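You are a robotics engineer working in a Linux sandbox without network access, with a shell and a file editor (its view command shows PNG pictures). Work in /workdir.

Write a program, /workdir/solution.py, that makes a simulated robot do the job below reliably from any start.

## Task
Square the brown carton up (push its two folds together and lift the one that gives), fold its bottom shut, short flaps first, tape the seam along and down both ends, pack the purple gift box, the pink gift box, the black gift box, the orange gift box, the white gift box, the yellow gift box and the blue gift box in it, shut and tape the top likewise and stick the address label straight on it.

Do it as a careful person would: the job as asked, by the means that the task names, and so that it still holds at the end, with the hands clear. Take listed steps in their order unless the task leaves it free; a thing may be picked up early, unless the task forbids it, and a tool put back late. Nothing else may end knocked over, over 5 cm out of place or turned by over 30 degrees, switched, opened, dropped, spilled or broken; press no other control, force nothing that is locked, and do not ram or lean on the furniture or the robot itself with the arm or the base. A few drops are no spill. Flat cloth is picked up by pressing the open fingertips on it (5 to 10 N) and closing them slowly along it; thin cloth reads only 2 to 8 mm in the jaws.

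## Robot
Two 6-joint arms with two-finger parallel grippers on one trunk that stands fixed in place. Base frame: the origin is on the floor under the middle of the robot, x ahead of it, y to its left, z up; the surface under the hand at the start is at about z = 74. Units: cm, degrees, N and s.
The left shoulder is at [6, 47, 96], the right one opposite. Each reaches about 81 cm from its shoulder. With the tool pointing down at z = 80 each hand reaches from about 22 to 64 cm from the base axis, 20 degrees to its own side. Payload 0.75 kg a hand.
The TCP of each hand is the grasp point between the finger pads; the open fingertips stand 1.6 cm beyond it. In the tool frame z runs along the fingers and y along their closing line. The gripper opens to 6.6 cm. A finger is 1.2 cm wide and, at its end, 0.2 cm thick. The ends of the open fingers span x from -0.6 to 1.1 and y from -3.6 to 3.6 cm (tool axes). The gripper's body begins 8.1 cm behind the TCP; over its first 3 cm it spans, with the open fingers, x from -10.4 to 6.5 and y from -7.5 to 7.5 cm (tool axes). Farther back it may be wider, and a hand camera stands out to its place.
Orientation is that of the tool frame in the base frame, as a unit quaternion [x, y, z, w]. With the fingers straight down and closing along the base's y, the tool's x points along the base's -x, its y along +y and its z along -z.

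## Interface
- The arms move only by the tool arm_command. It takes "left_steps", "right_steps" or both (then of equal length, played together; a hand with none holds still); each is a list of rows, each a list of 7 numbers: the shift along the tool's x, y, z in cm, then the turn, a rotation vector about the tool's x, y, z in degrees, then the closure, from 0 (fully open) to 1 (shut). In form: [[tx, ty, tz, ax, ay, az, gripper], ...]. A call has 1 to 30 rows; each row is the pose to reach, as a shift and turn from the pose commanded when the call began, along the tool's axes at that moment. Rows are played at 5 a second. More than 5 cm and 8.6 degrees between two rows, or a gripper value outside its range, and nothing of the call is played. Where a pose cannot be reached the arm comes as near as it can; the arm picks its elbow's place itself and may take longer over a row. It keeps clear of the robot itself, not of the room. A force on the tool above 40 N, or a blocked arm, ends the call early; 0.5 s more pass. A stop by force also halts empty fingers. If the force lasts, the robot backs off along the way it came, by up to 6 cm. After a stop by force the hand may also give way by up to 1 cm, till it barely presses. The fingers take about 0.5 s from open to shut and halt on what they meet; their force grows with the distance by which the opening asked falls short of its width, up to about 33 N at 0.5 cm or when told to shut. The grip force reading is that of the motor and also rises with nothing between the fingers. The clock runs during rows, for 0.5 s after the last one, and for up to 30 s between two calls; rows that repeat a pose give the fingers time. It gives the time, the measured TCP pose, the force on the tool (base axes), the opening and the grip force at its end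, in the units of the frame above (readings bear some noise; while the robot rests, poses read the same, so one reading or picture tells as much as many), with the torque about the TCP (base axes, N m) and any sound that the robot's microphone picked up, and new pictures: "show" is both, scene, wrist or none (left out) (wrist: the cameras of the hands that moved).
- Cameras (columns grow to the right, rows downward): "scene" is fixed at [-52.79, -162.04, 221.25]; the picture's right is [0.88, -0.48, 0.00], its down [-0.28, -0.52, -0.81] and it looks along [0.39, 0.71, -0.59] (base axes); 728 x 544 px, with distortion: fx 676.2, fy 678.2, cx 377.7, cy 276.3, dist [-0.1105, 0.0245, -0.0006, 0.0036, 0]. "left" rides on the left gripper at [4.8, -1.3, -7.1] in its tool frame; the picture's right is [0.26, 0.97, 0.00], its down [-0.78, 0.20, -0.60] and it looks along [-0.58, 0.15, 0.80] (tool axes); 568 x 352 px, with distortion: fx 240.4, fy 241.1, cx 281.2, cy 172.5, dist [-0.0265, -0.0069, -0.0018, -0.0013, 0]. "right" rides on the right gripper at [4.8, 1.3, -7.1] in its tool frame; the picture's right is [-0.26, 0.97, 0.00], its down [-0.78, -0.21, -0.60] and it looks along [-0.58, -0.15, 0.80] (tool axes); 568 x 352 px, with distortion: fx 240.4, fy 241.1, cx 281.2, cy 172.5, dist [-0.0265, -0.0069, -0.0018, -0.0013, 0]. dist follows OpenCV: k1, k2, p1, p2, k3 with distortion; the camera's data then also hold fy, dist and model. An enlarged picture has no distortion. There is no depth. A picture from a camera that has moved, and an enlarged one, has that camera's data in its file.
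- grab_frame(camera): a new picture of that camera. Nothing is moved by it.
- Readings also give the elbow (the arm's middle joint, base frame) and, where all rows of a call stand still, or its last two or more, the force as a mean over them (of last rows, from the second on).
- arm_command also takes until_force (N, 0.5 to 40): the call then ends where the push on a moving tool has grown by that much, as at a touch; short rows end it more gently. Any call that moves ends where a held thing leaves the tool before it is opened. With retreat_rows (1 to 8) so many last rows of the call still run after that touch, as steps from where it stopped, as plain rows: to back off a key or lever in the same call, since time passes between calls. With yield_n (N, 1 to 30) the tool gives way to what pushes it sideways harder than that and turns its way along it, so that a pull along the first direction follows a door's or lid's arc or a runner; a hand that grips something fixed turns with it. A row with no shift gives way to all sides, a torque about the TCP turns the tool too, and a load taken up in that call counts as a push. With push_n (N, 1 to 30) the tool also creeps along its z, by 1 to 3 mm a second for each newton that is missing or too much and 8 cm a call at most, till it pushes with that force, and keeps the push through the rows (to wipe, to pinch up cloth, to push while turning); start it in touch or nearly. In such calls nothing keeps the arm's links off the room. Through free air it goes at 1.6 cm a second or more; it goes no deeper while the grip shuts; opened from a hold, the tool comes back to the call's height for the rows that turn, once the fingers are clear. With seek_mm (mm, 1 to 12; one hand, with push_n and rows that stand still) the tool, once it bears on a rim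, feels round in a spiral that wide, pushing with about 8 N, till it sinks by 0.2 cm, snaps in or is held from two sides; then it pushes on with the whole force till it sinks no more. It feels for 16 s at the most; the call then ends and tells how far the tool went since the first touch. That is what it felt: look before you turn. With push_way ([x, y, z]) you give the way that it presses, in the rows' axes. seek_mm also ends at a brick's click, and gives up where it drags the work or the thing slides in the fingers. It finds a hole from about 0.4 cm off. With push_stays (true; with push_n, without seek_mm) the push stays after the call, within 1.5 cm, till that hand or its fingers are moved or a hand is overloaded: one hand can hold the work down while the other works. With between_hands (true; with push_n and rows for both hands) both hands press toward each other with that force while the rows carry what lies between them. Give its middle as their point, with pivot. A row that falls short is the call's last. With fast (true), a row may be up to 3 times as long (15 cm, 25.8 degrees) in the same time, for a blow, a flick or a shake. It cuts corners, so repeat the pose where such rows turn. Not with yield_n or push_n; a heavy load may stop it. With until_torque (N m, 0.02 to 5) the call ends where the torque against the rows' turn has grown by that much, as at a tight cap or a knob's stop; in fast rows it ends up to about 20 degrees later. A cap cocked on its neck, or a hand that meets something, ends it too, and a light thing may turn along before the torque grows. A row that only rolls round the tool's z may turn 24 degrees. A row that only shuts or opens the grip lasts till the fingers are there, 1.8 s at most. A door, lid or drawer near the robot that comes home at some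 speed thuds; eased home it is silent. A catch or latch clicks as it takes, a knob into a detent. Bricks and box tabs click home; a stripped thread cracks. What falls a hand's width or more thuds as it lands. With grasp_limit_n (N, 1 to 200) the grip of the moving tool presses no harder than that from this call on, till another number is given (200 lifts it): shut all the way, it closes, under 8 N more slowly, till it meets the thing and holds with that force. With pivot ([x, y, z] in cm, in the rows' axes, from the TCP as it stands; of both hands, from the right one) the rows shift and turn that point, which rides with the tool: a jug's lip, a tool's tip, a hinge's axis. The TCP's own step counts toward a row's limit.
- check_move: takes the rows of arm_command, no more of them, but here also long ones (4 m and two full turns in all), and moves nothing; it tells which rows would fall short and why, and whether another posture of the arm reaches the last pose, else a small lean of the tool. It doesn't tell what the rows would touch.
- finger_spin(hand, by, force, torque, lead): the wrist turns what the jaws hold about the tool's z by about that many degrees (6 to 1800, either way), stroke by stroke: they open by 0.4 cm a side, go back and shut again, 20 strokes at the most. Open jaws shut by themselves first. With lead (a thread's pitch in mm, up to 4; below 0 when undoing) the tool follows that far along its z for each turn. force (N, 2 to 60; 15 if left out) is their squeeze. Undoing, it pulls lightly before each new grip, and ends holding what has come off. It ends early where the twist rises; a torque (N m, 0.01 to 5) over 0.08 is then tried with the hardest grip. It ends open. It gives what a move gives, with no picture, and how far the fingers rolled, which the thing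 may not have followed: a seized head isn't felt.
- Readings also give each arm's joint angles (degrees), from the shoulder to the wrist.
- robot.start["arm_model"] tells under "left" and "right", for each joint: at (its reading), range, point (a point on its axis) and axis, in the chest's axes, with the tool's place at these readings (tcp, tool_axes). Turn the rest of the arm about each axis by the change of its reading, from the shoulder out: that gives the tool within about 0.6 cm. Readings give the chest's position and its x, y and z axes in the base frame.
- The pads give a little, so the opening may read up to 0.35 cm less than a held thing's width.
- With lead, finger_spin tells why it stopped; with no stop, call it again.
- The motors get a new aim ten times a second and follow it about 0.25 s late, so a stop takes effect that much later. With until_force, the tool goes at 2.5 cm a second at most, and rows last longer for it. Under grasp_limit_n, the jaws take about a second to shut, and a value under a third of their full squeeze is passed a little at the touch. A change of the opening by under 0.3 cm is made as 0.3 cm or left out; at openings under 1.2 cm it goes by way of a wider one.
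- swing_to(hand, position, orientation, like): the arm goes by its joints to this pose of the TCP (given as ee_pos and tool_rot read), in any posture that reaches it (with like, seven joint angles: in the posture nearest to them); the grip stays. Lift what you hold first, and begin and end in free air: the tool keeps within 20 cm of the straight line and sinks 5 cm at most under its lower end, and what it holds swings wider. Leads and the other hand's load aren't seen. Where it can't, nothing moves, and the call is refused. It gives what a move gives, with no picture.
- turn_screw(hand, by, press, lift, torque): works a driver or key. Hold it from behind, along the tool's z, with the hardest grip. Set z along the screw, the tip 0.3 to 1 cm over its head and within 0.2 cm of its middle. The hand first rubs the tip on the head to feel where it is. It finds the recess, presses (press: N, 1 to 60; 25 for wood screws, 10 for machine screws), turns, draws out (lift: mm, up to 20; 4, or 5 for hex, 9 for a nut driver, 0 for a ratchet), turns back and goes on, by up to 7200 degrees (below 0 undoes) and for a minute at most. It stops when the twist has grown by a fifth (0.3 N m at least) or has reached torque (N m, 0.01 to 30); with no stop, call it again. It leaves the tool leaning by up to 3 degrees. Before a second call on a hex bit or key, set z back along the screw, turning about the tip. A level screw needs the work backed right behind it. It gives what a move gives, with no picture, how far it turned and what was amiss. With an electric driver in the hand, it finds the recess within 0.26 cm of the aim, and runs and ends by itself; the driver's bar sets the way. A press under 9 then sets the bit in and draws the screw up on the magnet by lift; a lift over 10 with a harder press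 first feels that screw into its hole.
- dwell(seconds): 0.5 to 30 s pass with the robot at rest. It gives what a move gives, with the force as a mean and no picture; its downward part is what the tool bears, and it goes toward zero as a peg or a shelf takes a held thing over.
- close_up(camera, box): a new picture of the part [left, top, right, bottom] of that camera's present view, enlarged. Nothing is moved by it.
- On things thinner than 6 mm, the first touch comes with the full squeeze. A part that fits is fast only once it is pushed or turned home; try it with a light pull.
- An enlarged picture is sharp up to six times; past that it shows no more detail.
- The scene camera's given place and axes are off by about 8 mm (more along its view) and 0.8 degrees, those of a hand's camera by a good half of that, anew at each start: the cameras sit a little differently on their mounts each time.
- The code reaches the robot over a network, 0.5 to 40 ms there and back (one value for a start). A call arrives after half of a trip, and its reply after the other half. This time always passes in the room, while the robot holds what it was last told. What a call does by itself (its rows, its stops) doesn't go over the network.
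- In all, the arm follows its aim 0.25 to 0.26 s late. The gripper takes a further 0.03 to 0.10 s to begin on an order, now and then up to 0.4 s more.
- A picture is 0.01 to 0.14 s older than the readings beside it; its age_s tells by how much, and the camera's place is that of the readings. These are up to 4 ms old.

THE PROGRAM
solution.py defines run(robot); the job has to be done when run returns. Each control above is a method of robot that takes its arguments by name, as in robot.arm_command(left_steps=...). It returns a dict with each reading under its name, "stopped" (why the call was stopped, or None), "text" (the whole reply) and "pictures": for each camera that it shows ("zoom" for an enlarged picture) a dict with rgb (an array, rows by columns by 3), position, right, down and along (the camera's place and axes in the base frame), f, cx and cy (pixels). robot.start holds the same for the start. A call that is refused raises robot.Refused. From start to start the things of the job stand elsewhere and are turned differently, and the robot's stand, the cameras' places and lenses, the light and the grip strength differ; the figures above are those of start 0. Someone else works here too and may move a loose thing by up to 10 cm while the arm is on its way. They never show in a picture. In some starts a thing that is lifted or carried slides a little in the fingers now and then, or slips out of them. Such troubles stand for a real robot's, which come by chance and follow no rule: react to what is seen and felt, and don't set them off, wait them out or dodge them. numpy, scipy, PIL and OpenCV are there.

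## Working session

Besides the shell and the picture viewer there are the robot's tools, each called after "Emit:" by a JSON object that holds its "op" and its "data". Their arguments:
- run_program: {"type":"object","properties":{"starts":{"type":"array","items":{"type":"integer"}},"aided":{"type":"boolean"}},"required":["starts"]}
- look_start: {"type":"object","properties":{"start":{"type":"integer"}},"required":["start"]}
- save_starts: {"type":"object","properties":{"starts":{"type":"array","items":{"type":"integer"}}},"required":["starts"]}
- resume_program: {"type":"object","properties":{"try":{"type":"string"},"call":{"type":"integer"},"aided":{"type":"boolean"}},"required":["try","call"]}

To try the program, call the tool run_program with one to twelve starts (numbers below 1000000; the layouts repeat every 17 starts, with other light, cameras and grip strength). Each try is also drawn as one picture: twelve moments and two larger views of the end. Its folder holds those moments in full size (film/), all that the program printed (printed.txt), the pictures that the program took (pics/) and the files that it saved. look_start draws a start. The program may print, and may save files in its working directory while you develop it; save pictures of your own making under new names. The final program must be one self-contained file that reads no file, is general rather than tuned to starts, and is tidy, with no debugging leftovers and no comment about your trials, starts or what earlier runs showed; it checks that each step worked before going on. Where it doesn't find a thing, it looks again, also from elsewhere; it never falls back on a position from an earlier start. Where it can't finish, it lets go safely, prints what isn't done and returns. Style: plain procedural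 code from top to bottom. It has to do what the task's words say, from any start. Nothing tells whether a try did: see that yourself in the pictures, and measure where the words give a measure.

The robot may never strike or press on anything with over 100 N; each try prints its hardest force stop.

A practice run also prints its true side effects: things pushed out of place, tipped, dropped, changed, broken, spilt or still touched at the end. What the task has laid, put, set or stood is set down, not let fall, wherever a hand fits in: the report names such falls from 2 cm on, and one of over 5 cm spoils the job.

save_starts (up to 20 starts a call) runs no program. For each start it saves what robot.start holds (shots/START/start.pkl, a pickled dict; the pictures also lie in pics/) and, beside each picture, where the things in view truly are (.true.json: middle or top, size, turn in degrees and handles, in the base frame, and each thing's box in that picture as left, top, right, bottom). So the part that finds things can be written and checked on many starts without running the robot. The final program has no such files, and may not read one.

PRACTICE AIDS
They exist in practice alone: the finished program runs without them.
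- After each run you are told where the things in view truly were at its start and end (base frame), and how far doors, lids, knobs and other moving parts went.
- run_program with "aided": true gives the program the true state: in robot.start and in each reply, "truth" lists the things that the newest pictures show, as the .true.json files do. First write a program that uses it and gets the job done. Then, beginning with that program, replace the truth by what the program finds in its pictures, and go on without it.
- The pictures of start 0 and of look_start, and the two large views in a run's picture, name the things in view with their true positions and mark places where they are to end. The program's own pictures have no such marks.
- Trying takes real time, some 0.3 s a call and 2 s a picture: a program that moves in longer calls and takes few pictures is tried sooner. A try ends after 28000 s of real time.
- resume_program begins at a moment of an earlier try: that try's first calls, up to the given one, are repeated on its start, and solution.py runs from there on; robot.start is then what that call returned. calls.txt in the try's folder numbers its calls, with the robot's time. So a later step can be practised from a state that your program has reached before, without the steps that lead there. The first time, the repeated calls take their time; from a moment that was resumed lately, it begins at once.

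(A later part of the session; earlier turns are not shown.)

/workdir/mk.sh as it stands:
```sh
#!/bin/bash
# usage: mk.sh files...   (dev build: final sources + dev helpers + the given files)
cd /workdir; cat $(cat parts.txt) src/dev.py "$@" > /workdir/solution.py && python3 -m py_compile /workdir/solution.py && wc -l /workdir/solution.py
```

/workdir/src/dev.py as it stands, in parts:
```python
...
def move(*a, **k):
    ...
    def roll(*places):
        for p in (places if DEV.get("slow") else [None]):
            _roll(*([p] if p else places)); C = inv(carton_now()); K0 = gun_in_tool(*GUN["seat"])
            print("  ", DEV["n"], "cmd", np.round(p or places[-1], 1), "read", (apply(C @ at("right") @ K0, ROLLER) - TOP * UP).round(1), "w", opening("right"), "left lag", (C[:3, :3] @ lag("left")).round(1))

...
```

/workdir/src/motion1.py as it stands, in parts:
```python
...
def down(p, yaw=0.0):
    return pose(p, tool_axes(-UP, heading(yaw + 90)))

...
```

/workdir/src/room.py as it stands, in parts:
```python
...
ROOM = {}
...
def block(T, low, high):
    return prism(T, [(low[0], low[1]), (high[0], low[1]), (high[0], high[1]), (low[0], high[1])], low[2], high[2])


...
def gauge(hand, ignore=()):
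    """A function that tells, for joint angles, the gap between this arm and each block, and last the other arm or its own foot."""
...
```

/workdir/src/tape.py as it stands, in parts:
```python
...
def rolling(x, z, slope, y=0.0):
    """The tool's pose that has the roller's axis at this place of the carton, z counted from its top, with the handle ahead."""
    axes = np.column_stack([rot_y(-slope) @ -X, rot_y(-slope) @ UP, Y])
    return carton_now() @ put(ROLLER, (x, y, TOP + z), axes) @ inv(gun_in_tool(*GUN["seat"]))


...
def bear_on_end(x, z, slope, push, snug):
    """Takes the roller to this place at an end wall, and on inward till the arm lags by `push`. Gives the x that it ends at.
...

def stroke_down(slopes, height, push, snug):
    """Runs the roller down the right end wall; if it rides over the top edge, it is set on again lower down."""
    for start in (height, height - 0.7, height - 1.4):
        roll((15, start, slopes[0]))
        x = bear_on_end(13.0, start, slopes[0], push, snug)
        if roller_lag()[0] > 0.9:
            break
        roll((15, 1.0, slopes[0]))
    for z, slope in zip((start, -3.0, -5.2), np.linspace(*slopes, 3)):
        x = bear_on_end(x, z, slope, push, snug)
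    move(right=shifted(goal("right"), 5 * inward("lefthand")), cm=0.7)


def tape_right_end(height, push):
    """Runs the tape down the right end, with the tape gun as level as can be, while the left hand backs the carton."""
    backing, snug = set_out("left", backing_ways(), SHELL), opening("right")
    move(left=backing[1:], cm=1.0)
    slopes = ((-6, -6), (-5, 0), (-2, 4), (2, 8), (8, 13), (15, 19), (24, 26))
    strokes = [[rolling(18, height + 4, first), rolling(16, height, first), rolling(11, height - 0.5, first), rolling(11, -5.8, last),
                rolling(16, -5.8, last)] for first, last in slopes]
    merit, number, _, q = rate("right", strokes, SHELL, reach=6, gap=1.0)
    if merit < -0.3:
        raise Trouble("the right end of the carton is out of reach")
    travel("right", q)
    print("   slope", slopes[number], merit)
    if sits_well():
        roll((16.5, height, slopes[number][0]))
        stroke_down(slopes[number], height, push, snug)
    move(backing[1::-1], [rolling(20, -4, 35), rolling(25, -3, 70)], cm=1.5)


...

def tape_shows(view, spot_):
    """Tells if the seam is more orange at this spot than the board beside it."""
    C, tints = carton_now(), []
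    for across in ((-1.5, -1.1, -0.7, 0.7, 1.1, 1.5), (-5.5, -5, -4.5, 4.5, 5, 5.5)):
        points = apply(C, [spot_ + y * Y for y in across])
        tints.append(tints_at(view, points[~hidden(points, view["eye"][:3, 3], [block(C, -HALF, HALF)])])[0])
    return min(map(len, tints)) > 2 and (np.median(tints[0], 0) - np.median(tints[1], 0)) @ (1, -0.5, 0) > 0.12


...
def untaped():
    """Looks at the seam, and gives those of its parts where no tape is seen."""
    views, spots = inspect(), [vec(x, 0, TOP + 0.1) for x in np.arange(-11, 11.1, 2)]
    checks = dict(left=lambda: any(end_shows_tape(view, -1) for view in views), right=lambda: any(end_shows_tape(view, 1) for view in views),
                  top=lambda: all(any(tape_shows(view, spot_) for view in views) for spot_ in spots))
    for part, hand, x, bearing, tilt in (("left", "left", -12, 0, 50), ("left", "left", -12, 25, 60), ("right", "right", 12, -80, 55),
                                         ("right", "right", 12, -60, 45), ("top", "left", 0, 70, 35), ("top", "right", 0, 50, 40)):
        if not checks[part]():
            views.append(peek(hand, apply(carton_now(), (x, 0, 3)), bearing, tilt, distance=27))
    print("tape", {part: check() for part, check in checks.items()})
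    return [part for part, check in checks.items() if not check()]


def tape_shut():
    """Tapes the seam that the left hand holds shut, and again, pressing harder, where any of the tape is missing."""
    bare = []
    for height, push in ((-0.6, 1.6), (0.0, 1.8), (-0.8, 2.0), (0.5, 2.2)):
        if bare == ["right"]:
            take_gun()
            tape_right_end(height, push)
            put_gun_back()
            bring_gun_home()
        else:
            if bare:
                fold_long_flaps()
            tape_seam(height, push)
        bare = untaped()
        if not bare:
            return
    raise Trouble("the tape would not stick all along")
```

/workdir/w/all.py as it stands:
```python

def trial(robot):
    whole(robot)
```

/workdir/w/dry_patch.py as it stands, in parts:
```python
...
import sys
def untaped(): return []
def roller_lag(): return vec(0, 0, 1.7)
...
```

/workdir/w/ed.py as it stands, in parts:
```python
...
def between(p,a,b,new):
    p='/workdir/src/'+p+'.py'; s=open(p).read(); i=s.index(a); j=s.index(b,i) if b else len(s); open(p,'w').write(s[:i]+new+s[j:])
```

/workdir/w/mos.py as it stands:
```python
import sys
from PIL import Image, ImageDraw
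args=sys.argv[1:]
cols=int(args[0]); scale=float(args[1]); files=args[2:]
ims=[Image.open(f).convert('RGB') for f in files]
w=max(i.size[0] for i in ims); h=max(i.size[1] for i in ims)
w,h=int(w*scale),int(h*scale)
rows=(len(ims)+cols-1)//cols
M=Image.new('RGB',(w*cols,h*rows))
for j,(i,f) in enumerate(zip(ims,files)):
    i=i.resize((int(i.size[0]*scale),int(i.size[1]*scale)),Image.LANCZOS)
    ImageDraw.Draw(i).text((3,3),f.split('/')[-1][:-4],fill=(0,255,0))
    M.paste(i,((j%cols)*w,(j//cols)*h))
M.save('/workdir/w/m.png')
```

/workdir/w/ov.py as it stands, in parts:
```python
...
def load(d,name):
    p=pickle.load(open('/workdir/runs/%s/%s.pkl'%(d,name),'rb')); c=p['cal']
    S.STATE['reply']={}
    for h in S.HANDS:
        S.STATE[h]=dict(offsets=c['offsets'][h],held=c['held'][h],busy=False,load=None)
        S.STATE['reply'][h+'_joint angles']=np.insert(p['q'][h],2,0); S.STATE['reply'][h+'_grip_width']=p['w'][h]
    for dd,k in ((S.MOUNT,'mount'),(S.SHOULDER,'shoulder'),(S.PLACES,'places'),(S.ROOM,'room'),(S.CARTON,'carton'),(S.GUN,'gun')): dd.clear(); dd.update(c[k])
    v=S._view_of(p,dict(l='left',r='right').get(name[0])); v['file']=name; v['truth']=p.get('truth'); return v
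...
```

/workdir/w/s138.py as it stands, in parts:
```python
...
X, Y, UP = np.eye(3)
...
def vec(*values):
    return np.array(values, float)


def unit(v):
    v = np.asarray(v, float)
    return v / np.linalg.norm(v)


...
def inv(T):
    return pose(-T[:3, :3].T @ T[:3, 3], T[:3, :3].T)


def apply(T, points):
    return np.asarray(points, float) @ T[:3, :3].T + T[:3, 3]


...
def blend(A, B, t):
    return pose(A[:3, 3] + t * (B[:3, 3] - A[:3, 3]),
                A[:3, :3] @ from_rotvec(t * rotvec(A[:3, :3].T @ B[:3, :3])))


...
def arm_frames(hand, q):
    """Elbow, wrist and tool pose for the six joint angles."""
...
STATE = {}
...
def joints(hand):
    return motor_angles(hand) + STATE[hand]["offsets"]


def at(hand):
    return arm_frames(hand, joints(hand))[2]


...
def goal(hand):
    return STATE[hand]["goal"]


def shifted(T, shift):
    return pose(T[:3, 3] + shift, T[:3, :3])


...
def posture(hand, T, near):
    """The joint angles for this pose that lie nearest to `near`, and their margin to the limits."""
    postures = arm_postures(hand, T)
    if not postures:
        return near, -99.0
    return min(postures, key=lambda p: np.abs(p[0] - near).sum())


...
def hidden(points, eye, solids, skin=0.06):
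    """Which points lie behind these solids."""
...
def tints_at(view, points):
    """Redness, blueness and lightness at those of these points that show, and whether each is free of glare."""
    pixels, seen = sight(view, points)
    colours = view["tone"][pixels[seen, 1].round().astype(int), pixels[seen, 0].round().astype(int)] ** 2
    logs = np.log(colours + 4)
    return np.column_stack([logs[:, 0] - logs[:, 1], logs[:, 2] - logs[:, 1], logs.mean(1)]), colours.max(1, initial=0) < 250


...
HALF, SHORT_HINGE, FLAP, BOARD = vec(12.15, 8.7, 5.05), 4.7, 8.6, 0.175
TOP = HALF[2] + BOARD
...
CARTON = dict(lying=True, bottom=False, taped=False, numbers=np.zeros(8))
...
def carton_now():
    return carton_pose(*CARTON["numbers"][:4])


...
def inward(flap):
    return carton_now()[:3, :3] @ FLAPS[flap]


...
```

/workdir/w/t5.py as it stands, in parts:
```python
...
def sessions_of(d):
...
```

Emit:
{"op": "resume_program", "data": {"try": "135_start301", "call": 538}}

```text
start 301: the program ran to its end; ended at 963 s after 76 calls; force stops 0; side effects: none; picture: runs/136_start301/film.png
truly, at the start (base frame, cm): purple gift box middle [25.7, 24.2, 75.9], turned -144.0 degrees; brown carton inside top [30.2, 7.5, 82.8], turned -90.0 degrees; pink gift box middle [43.5, 41.7, 75.9], turned -77.0 degrees; black gift box middle [54.0, 21.2, 75.9], turned 89.0 degrees; orange gift box middle [27.3, 44.6, 75.9], turned -160.0 degrees; white gift box middle [28.1, -44.1, 75.9], turned -8.0 degrees; yellow gift box middle [57.5, -46.8, 75.9], turned -39.0 degrees; blue gift box middle [34.7, -53.6, 75.9], turned -169.0 degrees; address label middle [46.2, 31.0, 81.5], turned -90.0 degrees; brown carton back top flap middle [44.1, -9.5, 75.2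], turned to 0.0 degrees (shut 90.0, open 0.0); brown carton back wall middle [34.7, -9.5, 75.2], turned to 178.0 degrees (shut 90.0, open 0.0); brown carton back bottom flap middle [25.3, -9.5, 75.2], turned to 0.0 degrees (shut 90.0, open 0.0); red tape gun middle [35.5, -32.6, 76.9], turned 2.0 degrees; brown carton front top flap middle [44.1, 7.5, 74.2], turned to 0.0 degrees (shut 90.0, open 0.0); brown carton left wall middle [34.7, 11.0, 74.9], turned to 2.0 degrees (shut 90.0, open 0.0); leaflet middle [68.6, -7.0, 87.3], turned -90.0 degrees
truly, at the end (base frame, cm): brown carton middle [43.0, 2.6, 79.2], turned -50.0 degrees; address label middle [39.5, -0.8, 84.5], turned -140.0 degrees; label feeder middle [48.8, 31.0, 77.7], turned -90.0 degrees; red tape gun middle [37.7, -32.4, 76.9], turned 2.0 degrees; brown carton left top flap middle [31.7, 3.0, 83.9], turned to 90.0 degrees (shut 90.0, open 0.0); brown carton left wall middle [28.8, 6.2, 79.2], turned to 87.7 degrees (shut 90.0, open 0.0); brown carton front top flap middle [39.7, -0.1, 84.3], turned to 90.2 degrees (shut 90.0, open 0.0); red spring middle [26.7, -62.0, 75.0], turned -90.0 degrees; tall bronze bearing middle [36.2, -62.0, 75.3], turned -90.0 degrees; red spring middle [26.7, -67.2, 75.0], turned -20.0 degrees; brown carton back top flap middle [33.4, -6.2, 84.3], turned to 90.2 degrees (shut 90.0, open 0.0); low brass bearing middle [36.2, -68.0, 74.8], turned -87.0 degrees; dark bearing cap middle [47.7, -62.5, 74.9], turned -87.0 degrees; red spring middle [26.7, -72.4, 75.0], turned 50.0 degrees; brown carton right top flap middle [41.6, -9.4, 83.0], turned to 102.3 degrees (shut 90.0, open 0.0); brown carton right wall middle [44.4, -12.5, 79.2], turned to 87.7 degrees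 (shut 90.0, open 0.0)
truly, parts that move: brown carton back top flap turns from 90 (shut) to 0 (open) degrees: 0 at the start, -80.4 to 90.6 on the way, 90.2 at the end; brown carton back wall turns from 90 (shut) to 0 (open) degrees: 178 at the start, 45 to 178 on the way, 92.3 at the end; brown carton back bottom flap turns from 90 (shut) to 0 (open) degrees: 0 at the start, -4.1 to 90.5 on the way, 90 at the end; brown carton front top flap turns from 90 (shut) to 0 (open) degrees: 0 at the start, -78.8 to 90.3 on the way, 90.2 at the end; brown carton left wall turns from 90 (shut) to 0 (open) degrees: 2 at the start, 2 to 135 on the way, 87.7 at the end; brown carton left top flap turns from 90 (shut) to 0 (open) degrees: 0 at the start, 0 to 100.2 on the way, 90 at the end; brown carton left bottom flap turns from 90 (shut) to 0 (open) degrees: 0 at the start, 0 to 162.8 on the way, 89.7 at the end; brown carton front bottom flap turns from 90 (shut) to 0 (open) degrees: 0 at the start, 0 to 90.5 on the way, 90 at the end
```

Emit:
{"op": "resume_program", "data": {"try": "135_start308", "call": 620}}

```text
start 308: the program ran to its end; ended at 1048 s after 76 calls; force stops 0; side effects: none; picture: runs/137_start308/film.png
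truly, at the start (base frame, cm): brown carton middle [35.0, 10.5, 74.2], turned -87.0 degrees; purple gift box middle [31.8, 29.1, 75.9], turned -179.0 degrees; brown carton inside top [30.6, 10.3, 82.8], turned -87.0 degrees; pink gift box middle [31.4, 37.3, 75.9], turned -99.0 degrees; black gift box middle [55.4, 19.6, 75.9], turned -118.0 degrees; orange gift box middle [27.0, 49.0, 75.9], turned -161.0 degrees; white gift box middle [31.1, -44.7, 75.9], turned 70.0 degrees; yellow gift box middle [57.7, -18.4, 75.9], turned -91.0 degrees; blue gift box middle [53.0, -41.2, 75.9], turned -175.0 degrees; address label middle [44.8, 34.6, 81.5], turned -102.0 degrees; brown carton back wall middle [35.8, -6.5, 75.2], turned to 178.0 degrees (shut 90.0, open 0.0); brown carton back bottom flap middle [26.5, -6.9, 75.2], turned to 0.0 degrees (shut 90.0, open 0.0); brown carton back top flap middle [45.2, -6.0, 75.2], turned to 0.0 degrees (shut 90.0, open 0.0); label feeder middle [47.4, 34.0, 77.7], turned -102.0 degrees; brown carton front bottom flap middle [25.7, 10.1, 74.2], turned to 0.0 degrees (shut 90.0, open 0.0); brown carton left wall middle [34.9, 14.0, 74.9], turned to 2.0 degrees (shut 90.0, open 0.0)
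truly, at the end (base frame, cm): brown carton middle [43.5, 4.8, 79.2], turned -50.0 degrees; address label middle [39.8, 1.2, 84.5], turned -140.0 degrees; brown carton left top flap middle [32.1, 5.0, 83.9], turned to 89.9 degrees (shut 90.0, open 0.0); label feeder middle [47.4, 34.0, 77.7], turned -102.0 degrees; brown carton left wall middle [29.2, 8.2, 79.2], turned to 87.8 degrees (shut 90.0, open 0.0); brown carton front top flap middle [40.2, 2.0, 84.3], turned to 90.1 degrees (shut 90.0, open 0.0); brown carton back top flap middle [34.0, -4.2, 84.3], turned to 90.2 degrees (shut 90.0, open 0.0); brown carton back wall middle [30.7, -7.0, 79.2], turned to 92.2 degrees (shut 90.0, open 0.0); red tape gun middle [46.9, -30.1, 76.9], turned 2.0 degrees; red spring middle [31.7, -57.0, 75.0], turned -90.0 degrees; brown carton right top flap middle [42.2, -7.3, 82.9], turned to 103.6 degrees (shut 90.0, open 0.0); brown carton right wall middle [45.0, -10.4, 79.2], turned to 87.8 degrees (shut 90.0, open 0.0); tall bronze bearing middle [41.2, -57.0, 75.3], turned -90.0 degrees; red spring middle [31.7, -62.2, 75.0], turned -20.0 degrees; brown carton back bottom flap middle [34.0, -4.2, 74.2], turned to 90.0 degrees (shut 90.0, open 0.0); low brass bearing middle [41.2, -63.0, 74.8], turned -87.0 degrees
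truly, parts that move: brown carton back wall turns from 90 (shut) to 0 (open) degrees: 178 at the start, 45 to 178 on the way, 92.2 at the end; brown carton back bottom flap turns from 90 (shut) to 0 (open) degrees: 0 at the start, -4.3 to 90.6 on the way, 90 at the end; brown carton back top flap turns from 90 (shut) to 0 (open) degrees: 0 at the start, -80.1 to 90.6 on the way, 90.2 at the end; brown carton front bottom flap turns from 90 (shut) to 0 (open) degrees: 0 at the start, -1.5 to 90.6 on the way, 90 at the end; brown carton left wall turns from 90 (shut) to 0 (open) degrees: 2 at the start, 2 to 135 on the way, 87.8 at the end; brown carton front top flap turns from 90 (shut) to 0 (open) degrees: 0 at the start, -79.7 to 90.3 on the way, 90.1 at the end; brown carton left bottom flap turns from 90 (shut) to 0 (open) degrees: 0 at the start, 0 to 162.3 on the way, 89.7 at the end; brown carton left top flap turns from 90 (shut) to 0 (open) degrees: 0 at the start, 0 to 100 on the way, 89.9 at the end
```

```bash
cd /workdir; for r in 136_start301 137_start308; do grep -v '^ *$' runs/$r/printed.txt | cut -c1-140; done; cat w/ends.py; ./mk.sh w/all.py; OMP_NUM_THREADS=1 python3 w/ends.py runs/135_*
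```

```text
style (40, -50, 1) 0.97
label [ 0.3 -0.1  0.4 -0.3 12.6  0.3  0. ] 0.51
inspect [ 36.4  -3.1 -50.4  -2.5  88.9  86.3  97.5 103.2] [np.float64(0.58)]
lies [ 0.4 -0.2  0.5  5. ] 0.53
== 11 stick_label t=953 CHECKPOINT 608
ALL DONE
style (30, -35, 1) 0.97
label [-0.3  0.1 -0.3  0.2 12.5  0.2  0.3] 0.46
inspect [ 38.2  -1.4 -49.8  -1.9  89.6  89.5  98.2  88.2] [np.float64(0.66)]
lies [0.5 0.2 0.2 5.1] 0.51
== 11 stick_label t=1039 CHECKPOINT 690
ALL DONE
"""ends.py RUNDIRS... : rectified end walls after each taping -> w/m.png"""
import sys,glob,os,pickle,numpy as np,cv2
sys.path.insert(0,'/workdir/w'); import ov; from ov import S
def wall(v,C,s):
    yy,zz=np.meshgrid(np.arange(-9.5,9.5,0.1),np.arange(1.5,-8,-0.1))
    P=S.apply(C,np.stack([np.full(yy.shape,s*(S.HALF[0]+0.18)),s*yy,S.TOP+zz],-1).reshape(-1,3))
    px,seen=S.sight(v,P); n=C[:3,0]*s; d=v['eye'][:3,3]-P.mean(0)
    im=S.sample(v['rgb'],S.project(v,P).reshape(*yy.shape,2))
    return seen.mean()**2*max(0,n@S.unit(d))*min(S.scale_at(v,P.mean(0)),9),im
rows=[]
for d in sys.argv[1:]:
    d=os.path.basename(d); names=sorted((os.path.basename(f)[:-4] for f in glob.glob('/workdir/runs/%s/[lrz][0-9]*.pkl'%d)),key=lambda n:int(n[1:]))
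    sessions,cur,had=[],None,False
    for n in names:
        c=pickle.load(open('/workdir/runs/%s/%s.pkl'%(d,n),'rb'))['cal']
        if 'gun' not in c['places'] and c['gun'].get('home') is not None: had,cur=True,None; continue
        if had and c['carton']['taped']: cur=[]; sessions.append(cur); had=False
        if cur is not None and not c['carton']['lying'] and len(cur)<10 and (not cur or int(n[1:])-int(cur[-1][1:])<4): cur.append(n)
    ims=[]
    for ses in sessions:
        ov.load(d,ses[min(5,len(ses)-1)]); C=S.carton_now(); vs=[ov.load(d,n) for n in ses[2:]]
        if not vs: continue
        for s in (-1,1):
            (q,im),v=max(((wall(v,C,s),v) for v in vs),key=lambda t:t[0][0]); im=im.copy()
            for z in (0,2,4,6): cv2.line(im,(0,15+10*z),(8,15+10*z),(0,255,0))
            cv2.putText(im,'%s %s %s'%(d.split('start')[1],'LR'[s>0],v['file']),(12,90),0,0.4,(0,0,255),1); ims.append(im)
    rows+=ims
ov.sheet(rows,8,95)
2741 /workdir/solution.py
```

View /workdir/w/m.png

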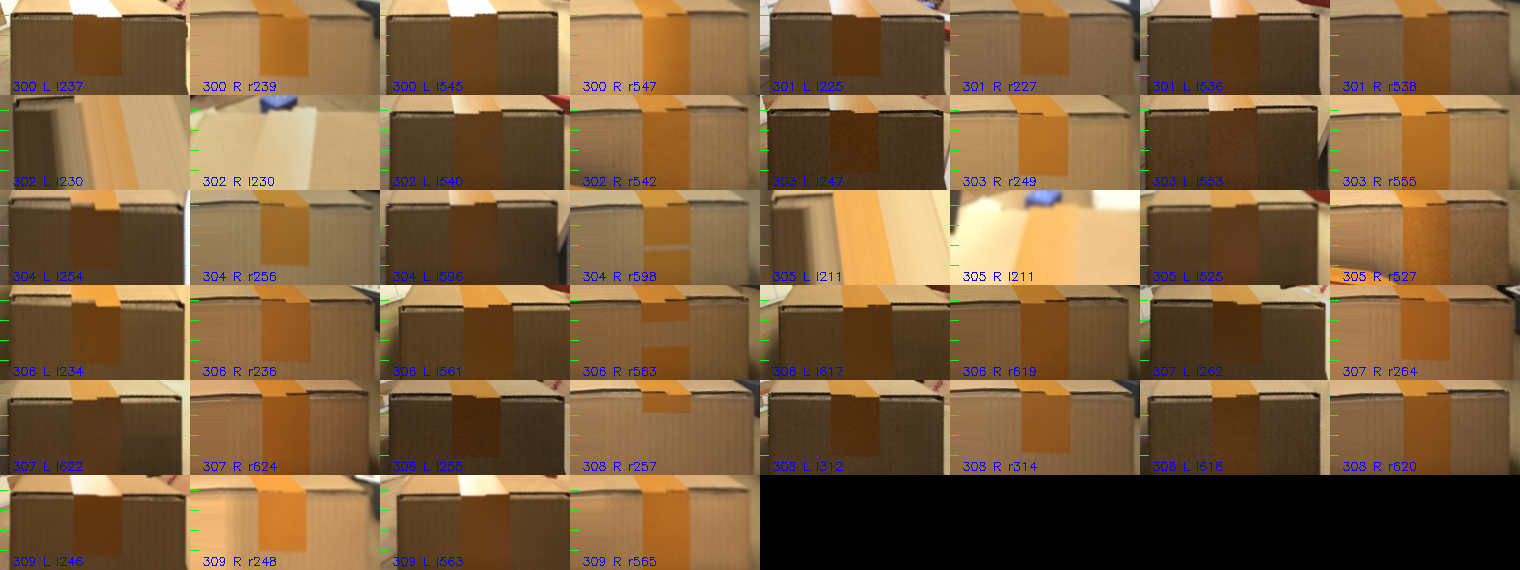

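```bash
cd /workdir && cat > w/pr.sh <<'E'
#!/bin/bash
# right-end presses of each taping
for d in "$@"; do echo "-- $d"; grep -E '^(   slope|   press 1|gun|tape|stopped: out)' $d/printed.txt | sed 's/np.float64//g; s/  */ /g; s/press //; s/\[ /[/' | awk '/^gun/{g=$0; next} /slope/{printf "%s %s %s %.2f |", $1,$2,$3,$4; f=1; next} /^tape/{print " => " $0; next} {if(f){printf " (%s)", g; f=0}; printf "%s;", $0}'; done
E
chmod +x w/pr.sh; w/pr.sh runs/135_start{304,306,308,300,307}; cat w/t5.py
```

```text
-- runs/135_start304
slope (-6, -6) 0.97 | (gun [143.2 1. 1.2 0.2 0.2] 0.3 0.7) 13.0 -0.6 [1. 0.5 0.3] 2.16; 12.3 -0.6 [1.6 0.7 0.4] 2.16; 12.3 -0.6 [1.6 0.8 0.5] 2.16; 12.3 -3.0 [1.6 0.9 0.8] 2.16; 12.3 -5.2 [1.5 0.8 0.8] 2.16; => tape {'left': True, 'right': True, 'top': True}
slope (-2, 4) 0.97 | (gun [144.1 0.9 1.2 0. -0.1] 0.3 0.74) 13.0 -0.6 [1.1 0.4 0.3] 2.16; 12.3 -0.6 [1.8 0.7 0.5] 2.16; 12.3 -0.6 [1.8 0.8 0.6] 2.16; 12.3 -3.0 [1.7 0.7 0.9] 2.16; 12.3 -5.2 [1.6 0.8 0.7] 2.16; => tape {'left': True, 'right': True, 'top': True}
-- runs/135_start306
slope (-6, -6) 0.97 | (gun [142.9 0.8 1.3 0.8 0.7] 0.2 0.63) 13.0 -0.6 [0.9 0.3 0.6] 2.17; 12.3 -0.6 [1.6 0.7 0.8] 2.17; 12.3 -0.6 [1.5 0.7 0.8] 2.17; 12.3 -3.0 [1.5 0.7 0.9] 2.17; 12.3 -5.2 [1.5 0.8 1. ] 2.17; => tape {'left': True, 'right': True, 'top': True}
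slope (-2, 4) 0.97 | (gun [144.3 1.3 1.4 0.9 0.1] 0.2 0.54) 13.0 -0.6 [0.8 0.4 1.2] 2.17; 12.3 -0.6 [1.5 0.7 1.7] 2.17; 12.3 -0.6 [1.5 0.7 1.7] 2.17; 12.3 -3.0 [1.6 0.9 3.1] 2.2; 12.3 -5.2 [1.7 1.3 3.3] 2.29; => tape {'left': True, 'right': False, 'top': True}
slope (-2, 4) 0.95 | (gun [142. 0.8 1.3 1.2 1. ] 0.4 0.59) 13.0 0.0 [0.8 0.6 1. ] 2.17; 12.3 0.0 [1.5 0.8 1.5] 2.17; 11.8 0.0 [0.6 0.7 2. ] 2.17; 11.1 0.0 [0.4 0.5 1.9] 2.17; 10.4 0.0 [0.4 0.4 2. ] 2.17; 13.0 -0.7 [1.1 0.5 0.5] 2.17; 12.3 -0.7 [1.8 0.8 0.8] 2.17; 12.3 -0.7 [1.8 0.8 1. ] 2.17; 12.3 -3.0 [1.7 0.9 0.8] 2.17; 12.3 -5.2 [1.7 0.9 0.8] 2.17; => tape {'left': True, 'right': True, 'top': True}
-- runs/135_start308
slope (-6, -6) 0.97 | (gun [141.1 1.1 1.3 0.8 0.2] 0.3 0.65) 13.0 -0.6 [1. 0.3 0.6] 2.16; 12.3 -0.6 [1.3 0.6 1.7] 2.16; 11.8 -0.6 [1.8 0.8 1.8] 2.16; 11.8 -0.6 [1.8 0.8 1.9] 2.16; 11.8 -3.0 [1.5 0.9 2.9] 2.2; 11.8 -5.2 [1.4 0.8 3.3] 2.28; 11.5 -5.2 [1.7 0.8 2.4] 2.3; => tape {'left': True, 'right': False, 'top': True}
slope (-6, -6) 0.96 | (gun [143.6 0.9 1.4 0.6 0.5] 0.3 0.63) 13.0 0.0 [0.6 0.3 0.6] 2.16; 12.3 0.0 [1.1 0.5 1.2] 2.16; 11.6 0.0 [0.4 0.3 1.8] 2.16; 10.9 0.0 [0.3 0.3 1.8] 2.16; 10.2 0.0 [0.3 0.3 1.8] 2.16; 13.0 -0.7 [1. 0.5 0.5] 2.16; 12.3 -0.7 [1.7 0.7 0.7] 2.16; 12.3 -0.7 [1.6 0.7 0.9] 2.16; 11.9 -0.7 [1.9 0.8 0.9] 2.16; 11.9 -3.0 [1.9 0.9 1.2] 2.16; 11.9 -5.2 [1.9 1. 1.2] 2.16; => tape {'left': True, 'right': True, 'top': True}
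slope (-2, 4) 0.97 | (gun [145.3 1.1 1.4 0.8 0.4] 0.2 0.63) 13.0 -0.6 [0.9 0.5 0.2] 2.16; 12.3 -0.6 [1.6 0.7 0.4] 2.16; 12.3 -0.6 [1.5 0.8 0.7] 2.16; 12.3 -3.0 [1.4 0.9 0.9] 2.16; 12.0 -3.0 [1.7 1. 0.8] 2.16; 12.0 -5.2 [1.7 1. 0.8] 2.16; => tape {'left': True, 'right': True, 'top': True}
-- runs/135_start300
slope (-6, -6) 0.97 | (gun [143.6 1. 1.4 0. 0.2] 0.3 0.66) 13.0 -0.6 [1.2 0.6 0.3] 2.16; 12.4 -0.6 [1.7 0.8 0.5] 2.16; 12.4 -0.6 [1.6 0.8 0.7] 2.16; 12.4 -3.0 [1.6 0.9 1. ] 2.16; 12.4 -5.2 [1.7 0.9 1. ] 2.16; => tape {'left': True, 'right': True, 'top': True}
slope (-2, 4) 0.97 | (gun [145.5 1.5 1.7 -0.1 0.3] 0.4 0.75) 13.0 -0.6 [1.2 0.5 0.4] 2.16; 12.5 -0.6 [1.7 0.7 0.7] 2.16; 12.5 -0.6 [1.8 0.8 0.7] 2.16; 12.5 -3.0 [1.7 0.8 0.7] 2.16; 12.5 -5.2 [1.6 0.9 0.6] 2.18; => tape {'left': True, 'right': True, 'top': True}
-- runs/135_start307
slope (-6, -6) 0.97 | (gun [138.4 1. 1.5 0.5 -0.6] 0.2 0.59) 13.0 -0.6 [1. 0.5 0.5] 2.18; 12.3 -0.6 [1.6 0.7 0.6] 2.18; 12.3 -0.6 [1.6 0.7 0.6] 2.18; 12.3 -3.0 [1.6 0.9 1.1] 2.18; 12.3 -5.2 [1.5 0.9 1. ] 2.18;stopped: out of reach; => tape {'left': True, 'right': True, 'top': True}
stopped: out of reach;slope (2, 8) 0.97 | (gun [138. 0.9 1.6 0.5 0. ] 0.3 0.58) 13.0 -0.6 [1. 0.4 0.5] 2.18; 12.3 -0.6 [1.5 0.6 0.5] 2.23; 12.3 -0.6 [1.4 0.7 0.3] 2.27; 11.9 -0.6 [1.5 0.6 0.3] 2.31; 11.9 -3.0 [1.4 0.7 0.5] 2.31; 11.5 -3.0 [1.8 0.8 0.4] 2.31; 11.5 -5.2 [1.6 0.9 0.5] 2.33; => tape {'left': True, 'right': True, 'top': True}
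import sys,glob,os,pickle,numpy as np
sys.path.insert(0,'/workdir/w'); import ov; from ov import S
def sessions_of(d):
    names=sorted((os.path.basename(f)[:-4] for f in glob.glob('/workdir/runs/%s/[lrz][0-9]*.pkl'%d)),key=lambda n:int(n[1:]))
    sessions,cur,had=[],None,False
    for n in names:
        c=pickle.load(open('/workdir/runs/%s/%s.pkl'%(d,n),'rb'))['cal']
        if 'gun' not in c['places'] and c['gun'].get('home') is not None: had,cur=True,None; continue
        if had and c['carton']['taped']: cur=[]; sessions.append(cur); had=False
        if cur is not None and not c['carton']['lying'] and len(cur)<10 and (not cur or int(n[1:])-int(cur[-1][1:])<4): cur.append(n)
    return [s for s in sessions if len(s)>4]
if __name__=='__main__':
  for d in sys.argv[1:]:
    d=os.path.basename(d)
    for ses in sessions_of(d):
        ov.load(d,ses[min(5,len(ses)-1)]); num=S.CARTON['numbers'].copy(); out=[]
        for n in ses[2:]:
            v=ov.load(d,n); S.CARTON['numbers']=num
            for end in (-1,1):
                edge=S.vec(end*(S.HALF[0]+S.BOARD),0,S.TOP); f=end*S.unit(S.apply(S.inv(S.carton_now()),v['eye'][:3,3])-edge)[0]
                if f>0.3: out.append('%s%s %.2f %s'%('LR'[end>0],n,f,''.join('#' if S.tape_shows(v,edge-z*S.UP) else '.' for z in np.arange(0.2,5.5,0.25))))
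        print(d[-3:],' | '.join(o for o in out if '#' in o or o[1]!='z'))
```

```bash
cd /workdir && cat > w/t6.py <<'E'
import sys,os; sys.path.insert(0,'/workdir/w'); from t5 import *
def tint(view, spot_):
    C, tints = S.carton_now(), []
    for across in ((-1.5, -1.1, -0.7, 0.7, 1.1, 1.5), (-5.5, -5, -4.5, 4.5, 5, 5.5)):
        points = S.apply(C, [spot_ + y * S.Y for y in across])
        tints.append(S.tints_at(view, points[~S.hidden(points, view["eye"][:3, 3], [S.block(C, -S.HALF, S.HALF)])])[0])
    return (np.median(tints[0], 0) - np.median(tints[1], 0)) @ (1, -0.5, 0) if min(map(len, tints)) > 2 else 0
for d in sys.argv[1:]:
    d=os.path.basename(d)
    for ses in sessions_of(d):
        ov.load(d,ses[min(5,len(ses)-1)]); num=S.CARTON['numbers'].copy(); out=[]
        for n in ses[2:]:
            v=ov.load(d,n); S.CARTON['numbers']=num
            for end in (-1,1):
                edge=S.vec(end*(S.HALF[0]+S.BOARD),0,S.TOP); f=end*S.unit(S.apply(S.inv(S.carton_now()),v['eye'][:3,3])-edge)[0]
                if f>0.42:
                    p=np.array([tint(v,edge-z*S.UP) for z in np.arange(0.8,5.4,0.1)]); m=np.median(p)
                    if m>0.05 or n[0]!='z': out.append('%s%s m%.2f min%.2f@%.1f'%('LR'[end>0],n,m,p.min()/max(m,.01),0.8+0.1*p.argmin()))
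        print(d[-3:],'T' if S.CARTON['bottom'] else 'B',' | '.join(out))
E
OMP_NUM_THREADS=1 python3 w/t6.py runs/135_* runs/134_*
```

```text
300 B Ll231 m0.00 min0.00@0.8 | Ll237 m0.45 min0.90@5.1 | Rr239 m0.56 min0.98@1.7
300 T Ll540 m0.00 min0.00@0.8 | Ll545 m0.29 min0.92@3.0 | Rr547 m0.55 min0.98@4.4
301 B Ll220 m0.00 min0.00@0.8 | Ll225 m0.53 min0.94@1.5 | Rr227 m0.43 min0.96@1.7
301 T Ll531 m0.00 min0.00@0.8 | Ll536 m0.43 min0.89@5.1 | Rr538 m0.47 min0.96@1.2
302 T Ll535 m0.00 min0.00@0.8 | Ll540 m0.29 min0.94@3.0 | Rr542 m0.52 min0.97@5.3
303 B Ll241 m0.00 min0.00@0.8 | Ll247 m0.50 min0.78@5.3 | Rr249 m0.52 min0.97@2.0
303 T Ll547 m0.00 min0.00@0.8 | Ll553 m0.20 min0.58@5.1 | Rr555 m0.52 min0.98@5.3
304 B Ll248 m0.00 min0.00@0.8 | Ll254 m0.29 min0.90@4.2 | Rr256 m0.51 min0.96@1.9
304 T Ll590 m0.00 min0.00@0.8 | Ll596 m0.28 min0.85@4.8 | Rr598 m0.51 min0.14@4.2
305 T Ll520 m0.00 min0.00@0.8 | Ll525 m0.21 min0.91@4.1 | Rr527 m0.47 min0.94@1.5
306 B Ll229 m0.00 min0.00@0.8 | Ll234 m0.48 min0.91@5.2 | Rr236 m0.45 min0.97@1.6
306 T Ll556 m0.00 min0.00@0.8 | Ll561 m0.42 min0.94@2.6 | Rr563 m0.08 min-0.00@2.6 | Rr565 m0.09 min-0.11@3.9
306 T Ll612 m0.00 min0.00@0.8 | Ll617 m0.43 min0.92@4.4 | Rr619 m0.50 min0.95@1.6
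307 B Ll257 m0.00 min0.00@0.8 | Ll262 m0.45 min0.66@5.0 | Rr264 m0.52 min0.96@1.3
307 T Ll617 m0.00 min0.00@0.8 | Ll622 m0.18 min0.85@3.7 | Rr624 m0.54 min0.97@3.9
308 B Ll249 m0.00 min0.00@0.8 | Ll255 m0.48 min0.87@4.7 | Rr257 m0.00 min-0.56@3.7 | Rr259 m0.00 min-0.39@4.0
308 B Ll307 m0.00 min0.00@0.8 | Ll312 m0.50 min0.85@5.0 | Rr314 m0.45 min0.97@1.7
308 T Ll612 m0.00 min0.00@0.8 | Ll618 m0.37 min0.85@4.4 | Rr620 m0.50 min0.96@5.2
309 B Ll235 m0.00 min0.00@0.8 | Ll246 m0.48 min0.82@5.3 | Rr248 m0.51 min0.97@1.5
309 T Ll558 m0.00 min0.00@0.8 | Ll563 m0.30 min0.84@5.0 | Rr565 m0.54 min0.97@4.0
208 T Ll525 m0.00 min0.00@0.8 | Ll531 m0.28 min0.75@4.7 | Rr533 m0.53 min0.95@4.6
```

```bash
cd /workdir && python3 - <<'E'
import sys; sys.path.insert(0,'/workdir/w'); from ed import *
between('tape','def tape_shows(','def untaped','''def tape_tint(view, spot_):
    """By how much the seam is more orange at this spot than the board beside it."""
    C, tints = carton_now(), []
    for across in ((-1.5, -1.1, -0.7, 0.7, 1.1, 1.5), (-5.5, -5, -4.5, 4.5, 5, 5.5)):
        points = apply(C, [spot_ + y * Y for y in across])
        tints.append(tints_at(view, points[~hidden(points, view["eye"][:3, 3], [block(C, -HALF, HALF)])])[0])
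    return (np.median(tints[0], 0) - np.median(tints[1], 0)) @ (1, -0.5, 0) if min(map(len, tints)) > 2 else 0.0


def end_shows_tape(view, end):
    """Tells if this view faces the left (-1) or right (1) end wall, and shows the tape running down it without a gap."""
    edge = vec(end * (HALF[0] + BOARD), 0, TOP)
    if end * unit(apply(inv(carton_now()), view["eye"][:3, 3]) - edge)[0] < 0.42:
        return False
    tints = [tape_tint(view, edge - z * UP) for z in np.arange(0.8, 5.05, 0.1)]
    return np.median(tints) > 0.11 and min(tints) > 0.42 * np.median(tints)


''')
sub('tape','any(tape_shows(view, spot_) for view in views)','any(tape_tint(view, spot_) > 0.12 for view in views)')
between('tape','def stroke_down(','def tape_right_end','''def stroke_down(slopes, height, push, snug):
    """Runs the roller down the right end wall; if it rides up on the top edge, it is set on again lower down."""
    for start in (height, height - 0.6, height - 1.2):
        roll((15, start, slopes[0]))
        x = bear_on_end(13.0, start, slopes[0], push, snug)
        if roller_lag()[0] > 0.9 and roller_lag()[2] < 1.25:
            break
        roll((15, 1.0, slopes[0]))
    for z, slope in zip((start, -2.9, -4.6, -5.9), np.linspace(*slopes, 4)):
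        x = bear_on_end(x, z, slope, push, snug)
    move(right=shifted(goal("right"), 5 * inward("lefthand")), cm=0.7)


''')
sub('tape','rolling(11, -5.8, last),\n                rolling(16, -5.8, last)]','rolling(11, -6.4, last),\n                rolling(16, -6.4, last)]')
sub('tape','((-0.6, 1.6), (0.0, 1.8), (-0.8, 2.0), (0.5, 2.2))','((-0.7, 1.6), (-0.4, 1.8), (-1.0, 2.0), (0.2, 2.2))')
s=open('w/t5.py').read()
s=s.replace("len(cur)<10 and (not cur or int(n[1:])-int(cur[-1][1:])<4)","len(cur)<10 and (not cur or int(n[1:])-int(cur[-1][1:])<6)")
open('w/t5.py','w').write(s)
s=open('w/ends.py').read()
s=s.replace("int(cur[-1][1:])<4)","int(cur[-1][1:])<6)")
open('w/ends.py','w').write(s)
E
./mk.sh; OMP_NUM_THREADS=1 python3 w/t6.py runs/135_start30{2,5}; grep -n -B3 -A3 -E 'out of reach|blocked' runs/135_start30{7,9}/printed.txt | cut -c1-170 | sed 's/runs.135_start//; s/.printed.txt//'
```

```text
2740 /workdir/solution.py
302 B Ll230 m0.00 min0.00@0.8 | Ll237 m0.50 min0.85@4.9 | Rr239 m0.54 min0.97@3.4
302 T Ll535 m0.00 min0.00@0.8 | Ll540 m0.29 min0.94@3.0 | Rr542 m0.52 min0.97@5.3 | Ll546 m0.00 min0.00@0.8
305 B Ll211 m0.00 min0.00@0.8 | Ll218 m0.50 min0.73@5.1 | Rr220 m0.44 min0.96@3.0
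305 T Ll520 m0.00 min0.00@0.8 | Ll525 m0.21 min0.91@4.1 | Rr527 m0.47 min0.94@1.5
307-28-   press 12.3 -3.0 [1.6 0.9 1.1] 2.18
307-29-   press 12.3 -5.2 [1.5 0.9 1. ] 2.18
307-30-gun [139.3   0.9   1.    0.   -0.7] 0.3 0.71
307:31:stopped: out of reach
307-32-inspect [ 37.7  -3.6 -50.1   1.9  90.7  90.4 105.6 106.2] [np.float64(0.65)]
307-33-tape {'left': True, 'right': True, 'top': True}
307-34-== 5 tape_shut t=430 CHECKPOINT 264
--
307-69-glance [ 36.7  -2.8 -48.6  -2.1  90.7  90.   98.  105. ] 0.63
307-70-glance [ 36.6  -2.8 -48.3  -2.4  68.8  77.2  98.1 106.2] 0.63
307-71-gun [135.2   0.7   1.2   0.1   0.9] 0.8 0.88
307:72:stopped: out of reach
307-73-gun [136.9   0.7   1.1   0.3  -0.1] 0.3 0.61
307-74-gun [135.5   0.8   1.1  -0.    0.1] 1.0 0.88
307-75-   press -9.6 -4.9 [-1.9 -0.1 -0.2] 2.23
--
309-69-   press 12.3 -3.0 [1.4 0.7 0.8] 2.18
309-70-   press 12.0 -3.0 [1.8 0.9 0.6] 2.18
309-71-   press 12.0 -5.2 [1.6 0.8 0.3] 2.18
309:72:stopped: stopped in row 5 (right hand): the arm was blocked; the commanded pose is now the measured one
309-73-gun [141.1   0.9   1.1   0.1   0.2] 0.3 0.64
309-74-inspect [ 37.5  -2.8 -51.1  -1.1  92.1  92.3  98.4 106.8] [np.float64(0.6)]
309-75-tape {'left': True, 'right': True, 'top': True}
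```

```bash
cd /workdir && grep -n '^==' runs/135_start309/printed.txt | tr '\n' ';' | cut -c1-500; echo; sed -n '540,556p' runs/135_start309/calls.txt | cut -c1-100 | tr '\n' ';'; cat > w/lg.py <<'E'
import sys,pickle,numpy as np
sys.path.insert(0,'/workdir'); import solution as S
np.set_printoptions(precision=1,suppress=True,linewidth=200)
log=pickle.load(open('runs/%s/log.pkl'%sys.argv[1],'rb'))
for e in log:
    if int(sys.argv[2])<=e[7]<=int(sys.argv[3]): print(e[7],e[0][0],'q',e[1].round(),'off',(e[3]-e[1]).round(1),'tcp',S.arm_frames(e[0],e[1])[2][:3,3],'F',e[5])
E
echo; python3 w/lg.py 135_start309 538 556; ls runs/135_start309/ | grep -E '^[lrz]5[345].*png' | tr '\n' ' '
```

```text
2:== 0 lay_ready t=108 CHECKPOINT 77;4:== 1 square t=162 CHECKPOINT 107;7:== 2 stand_up t=209 CHECKPOINT 135;9:== 3 crease_short_flaps t=241 CHECKPOINT 149;10:== 4 fold_long_flaps t=265 CHECKPOINT 160;31:== 5 tape_shut t=381 CHECKPOINT 248;33:== 6 tip_over t=404 CHECKPOINT 262;35:== 7 stand_up t=429 CHECKPOINT 277;52:== 8 pack_all t=689 CHECKPOINT 454;54:== 9 fold_top_flaps t=762 CHECKPOINT 481;76:== 10 tape_shut t=869 CHECKPOINT 565;80:== 11 stick_label t=951 CHECKPOINT 631;

540 839.0 s arm_command;541 841.1 s arm_command;542 842.5 s arm_command;543 843.2 s swing_to;544 844.0 s swing_to;545 844.0 s grab_frame;546 844.1 s close_up;547 846.1 s swing_to;548 847.5 s swing_to;549 848.7 s swing_to;550 849.9 s swing_to;551 851.2 s arm_command;552 856.0 s arm_command;553 857.5 s arm_command;554 858.8 s arm_command;555 858.8 s grab_frame;556 859.0 s close_up;
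538 r q [ -2.  57.  74.  93.  82. -45.] off [-1.2 -0.1 -0.5  1.5  0.5 -1.1] tcp [ 60.3 -29.2  86.5] F [5.0, -6.1, -0.4]
539 r q [ -2.  57.  75.  93.  82. -46.] off [-1.5 -0.1 -0.4  1.6  0.3 -1.5] tcp [ 60.1 -29.   86.1] F [5.1, -7.4, -1.2]
540 r q [ -2.  57.  76.  92.  81. -49.] off [-1.4  0.  -0.   1.6  0.1 -1.7] tcp [ 59.9 -28.8  85.2] F [7.6, -5.4, -4.8]
541 r q [ -6.  63.  62.  88.  84. -41.] off [ 0.2 -0.2  0.3  1.3  0.1 -0.8] tcp [ 63.1 -32.6  85.2] F [-8.2, 1.3, 0.0]
551 r q [ 22.   9. 124.  41. -30. -31.] off [-0.  -0.1 -0.4 -0.  -0.2 -0.4] tcp [ 55.1 -34.3  97.6] F [-0.4, -0.8, -0.7]
552 r q [  25.   16.  135.  144.  -13. -123.] off [ 0.1 -0.3  0.  -0.2 -0.  -0.1] tcp [ 38.6 -34.8  78.3] F [-4.9, -1.2, 3.2]
554 r q [  25.    2.  132.  164.  -29. -144.] off [-0.1  0.3  0.  -0.3  0.3 -0. ] tcp [ 38.6 -34.8  86.3] F [0.1, 1.2, -4.4]
l531.png l545.png l558.png r555.png z532.png z546.png z556.png 
```

```bash
cd /workdir && sed -n '238,257p' runs/135_start307/calls.txt | cut -c1-100 | tr '\n' ';'; echo; python3 w/lg.py 135_start307 238 257; ls runs/135_start307/ | grep -E '^[lrz]2[45].*png' | tr '\n' ' '
```

```text
238 396.0 s arm_command;239 397.4 s arm_command;240 398.7 s arm_command;241 400.9 s arm_command;242 405.4 s arm_command;243 405.4 s grab_frame;244 405.6 s close_up;245 407.6 s swing_to;246 408.9 s swing_to;247 410.2 s swing_to;248 411.6 s arm_command;249 416.5 s arm_command;250 418.1 s arm_command;251 419.4 s arm_command;252 420.2 s swing_to;253 421.1 s swing_to;254 421.1 s grab_frame;255 421.3 s close_up;256 423.1 s swing_to;257 423.1 s grab_frame;
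238 r q [ -5.  51.  79.  97.  89. -36.] off [-1.4  0.3 -0.3  1.7  0.2 -0.7] tcp [ 59.6 -31.7  92.8] F [11.0, -8.8, -6.2]
239 r q [ -5.  54.  78.  97.  89. -38.] off [-1.3 -0.2 -0.3  1.9  0.  -0.2] tcp [ 59.6 -31.7  90.4] F [-1.6, -6.6, 0.3]
240 r q [ -5.  57.  77.  97.  89. -40.] off [-1.2 -0.1 -0.5  1.8  0.2 -0.1] tcp [ 59.6 -31.7  88. ] F [-3.0, -4.5, 0.1]
241 r q [ -9.  63.  63.  95.  91. -32.] off [ 0.   0.1 -0.3  1.4  0.4 -0.7] tcp [ 62.6 -35.7  88. ] F [-8.6, 2.6, -0.2]
248 r q [  9.   1. 135.   3. -25.  -2.] off [-0.2 -0.  -0.2 -0.9 -0.7  0.6] tcp [ 51.6 -40.4  97.5] F [0.8, 1.1, 0.4]
249 r q [ 10.  12. 157.   5. -24.  -2.] off [-0.2 -0.3 -0.2 -1.1  0.3  0.6] tcp [ 34.8 -42.5  78.2] F [-4.2, 0.5, 7.7]
l243.png l257.png r254.png r259.png z244.png z255.png 
```

```bash
cd /workdir && a=runs/135_start309; python3 w/mos.py 3 0.8 $a/z532.png $a/z546.png $a/l545.png; python3 - <<'E'
import sys; sys.path.insert(0,'/workdir/w'); from ov import *
np.set_printoptions(precision=1,suppress=True,linewidth=200)
v=load('135_start309','z546'); print(S.joints('right'), S.at('right')[:3,3], S.PLACES, S.GUN)
v=load('135_start309','z532'); S.STATE['right']['load']=None
q=np.array([-6,63,62,88,84,-41.]); A=S.arm_frames('right',q)[2]
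names=[n for n,s in S.ROOM.items() for _ in s]+['arm']
for B in (S.rolling(20,-4,35),S.rolling(25,-3,70)):
    for t in np.linspace(0,1,7):
        q,m=S.posture('right',S.blend(A,B,t),q); g=S.gauge('right')(q); print(q.round(),round(m),[(names[i],round(float(g[i]),1)) for i in np.argsort(g)[:3]])
    A=B
E
```

```text
[ -4.3  60.3  69.4  86.1  79.2 -45.5] [ 61.1 -31.6  83. ] {'easel': array([69.3, -7.4, -0.5]), 'feeder': array([ 59. ,  30.6, -90. ])} {'home': array([ 45.3, -32.9,   1.9]), 'seat': array([140. ,   0.9,   1.2,   0.3,   0.2])}
[ -6.  63.  62.  88.  84. -41.] 7 [('table', 4.1), ('neighbour', 5.2), ('arm', 7.5)]
[ -5.  58.  65.  86.  82. -43.] 12 [('neighbour', 5.7), ('table', 6.5), ('arm', 7.5)]
[ -5.  54.  68.  84.  79. -44.] 16 [('neighbour', 6.3), ('arm', 7.5), ('table', 9.0)]
[ -4.  50.  71.  81.  77. -46.] 20 [('neighbour', 6.9), ('arm', 7.5), ('table', 11.4)]
[ -4.  46.  73.  79.  75. -46.] 24 [('arm', 7.5), ('neighbour', 7.6), ('neighbour', 13.8)]
[ -3.  42.  74.  76.  72. -46.] 28 [('arm', 7.5), ('neighbour', 8.5), ('easel', 15.0)]
[ -2.  38.  75.  73.  70. -46.] 32 [('arm', 7.5), ('neighbour', 9.3), ('room', 15.7)]
[ -2.  38.  75.  73.  70. -46.] 32 [('arm', 7.5), ('neighbour', 9.3), ('room', 15.7)]
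[ -0.  34.  78.  71.  66. -48.] 36 [('arm', 7.5), ('neighbour', 11.1), ('room', 17.1)]
[  2.  29.  81.  68.  62. -49.] 41 [('arm', 7.5), ('neighbour', 12.9), ('easel', 18.4)]
[  4.  25.  83.  64.  58. -49.] 45 [('arm', 7.5), ('neighbour', 14.9), ('easel', 19.6)]
[  6.  22.  85.  60.  54. -49.] 48 [('arm', 7.5), ('neighbour', 17.0), ('easel', 20.9)]
[  9.  18.  87.  55.  50. -48.] 52 [('arm', 7.5), ('neighbour', 19.2), ('easel', 22.2)]
[ 12.  15.  88.  50.  46. -45.] 55 [('arm', 7.5), ('neighbour', 21.6), ('easel', 23.5)]
```

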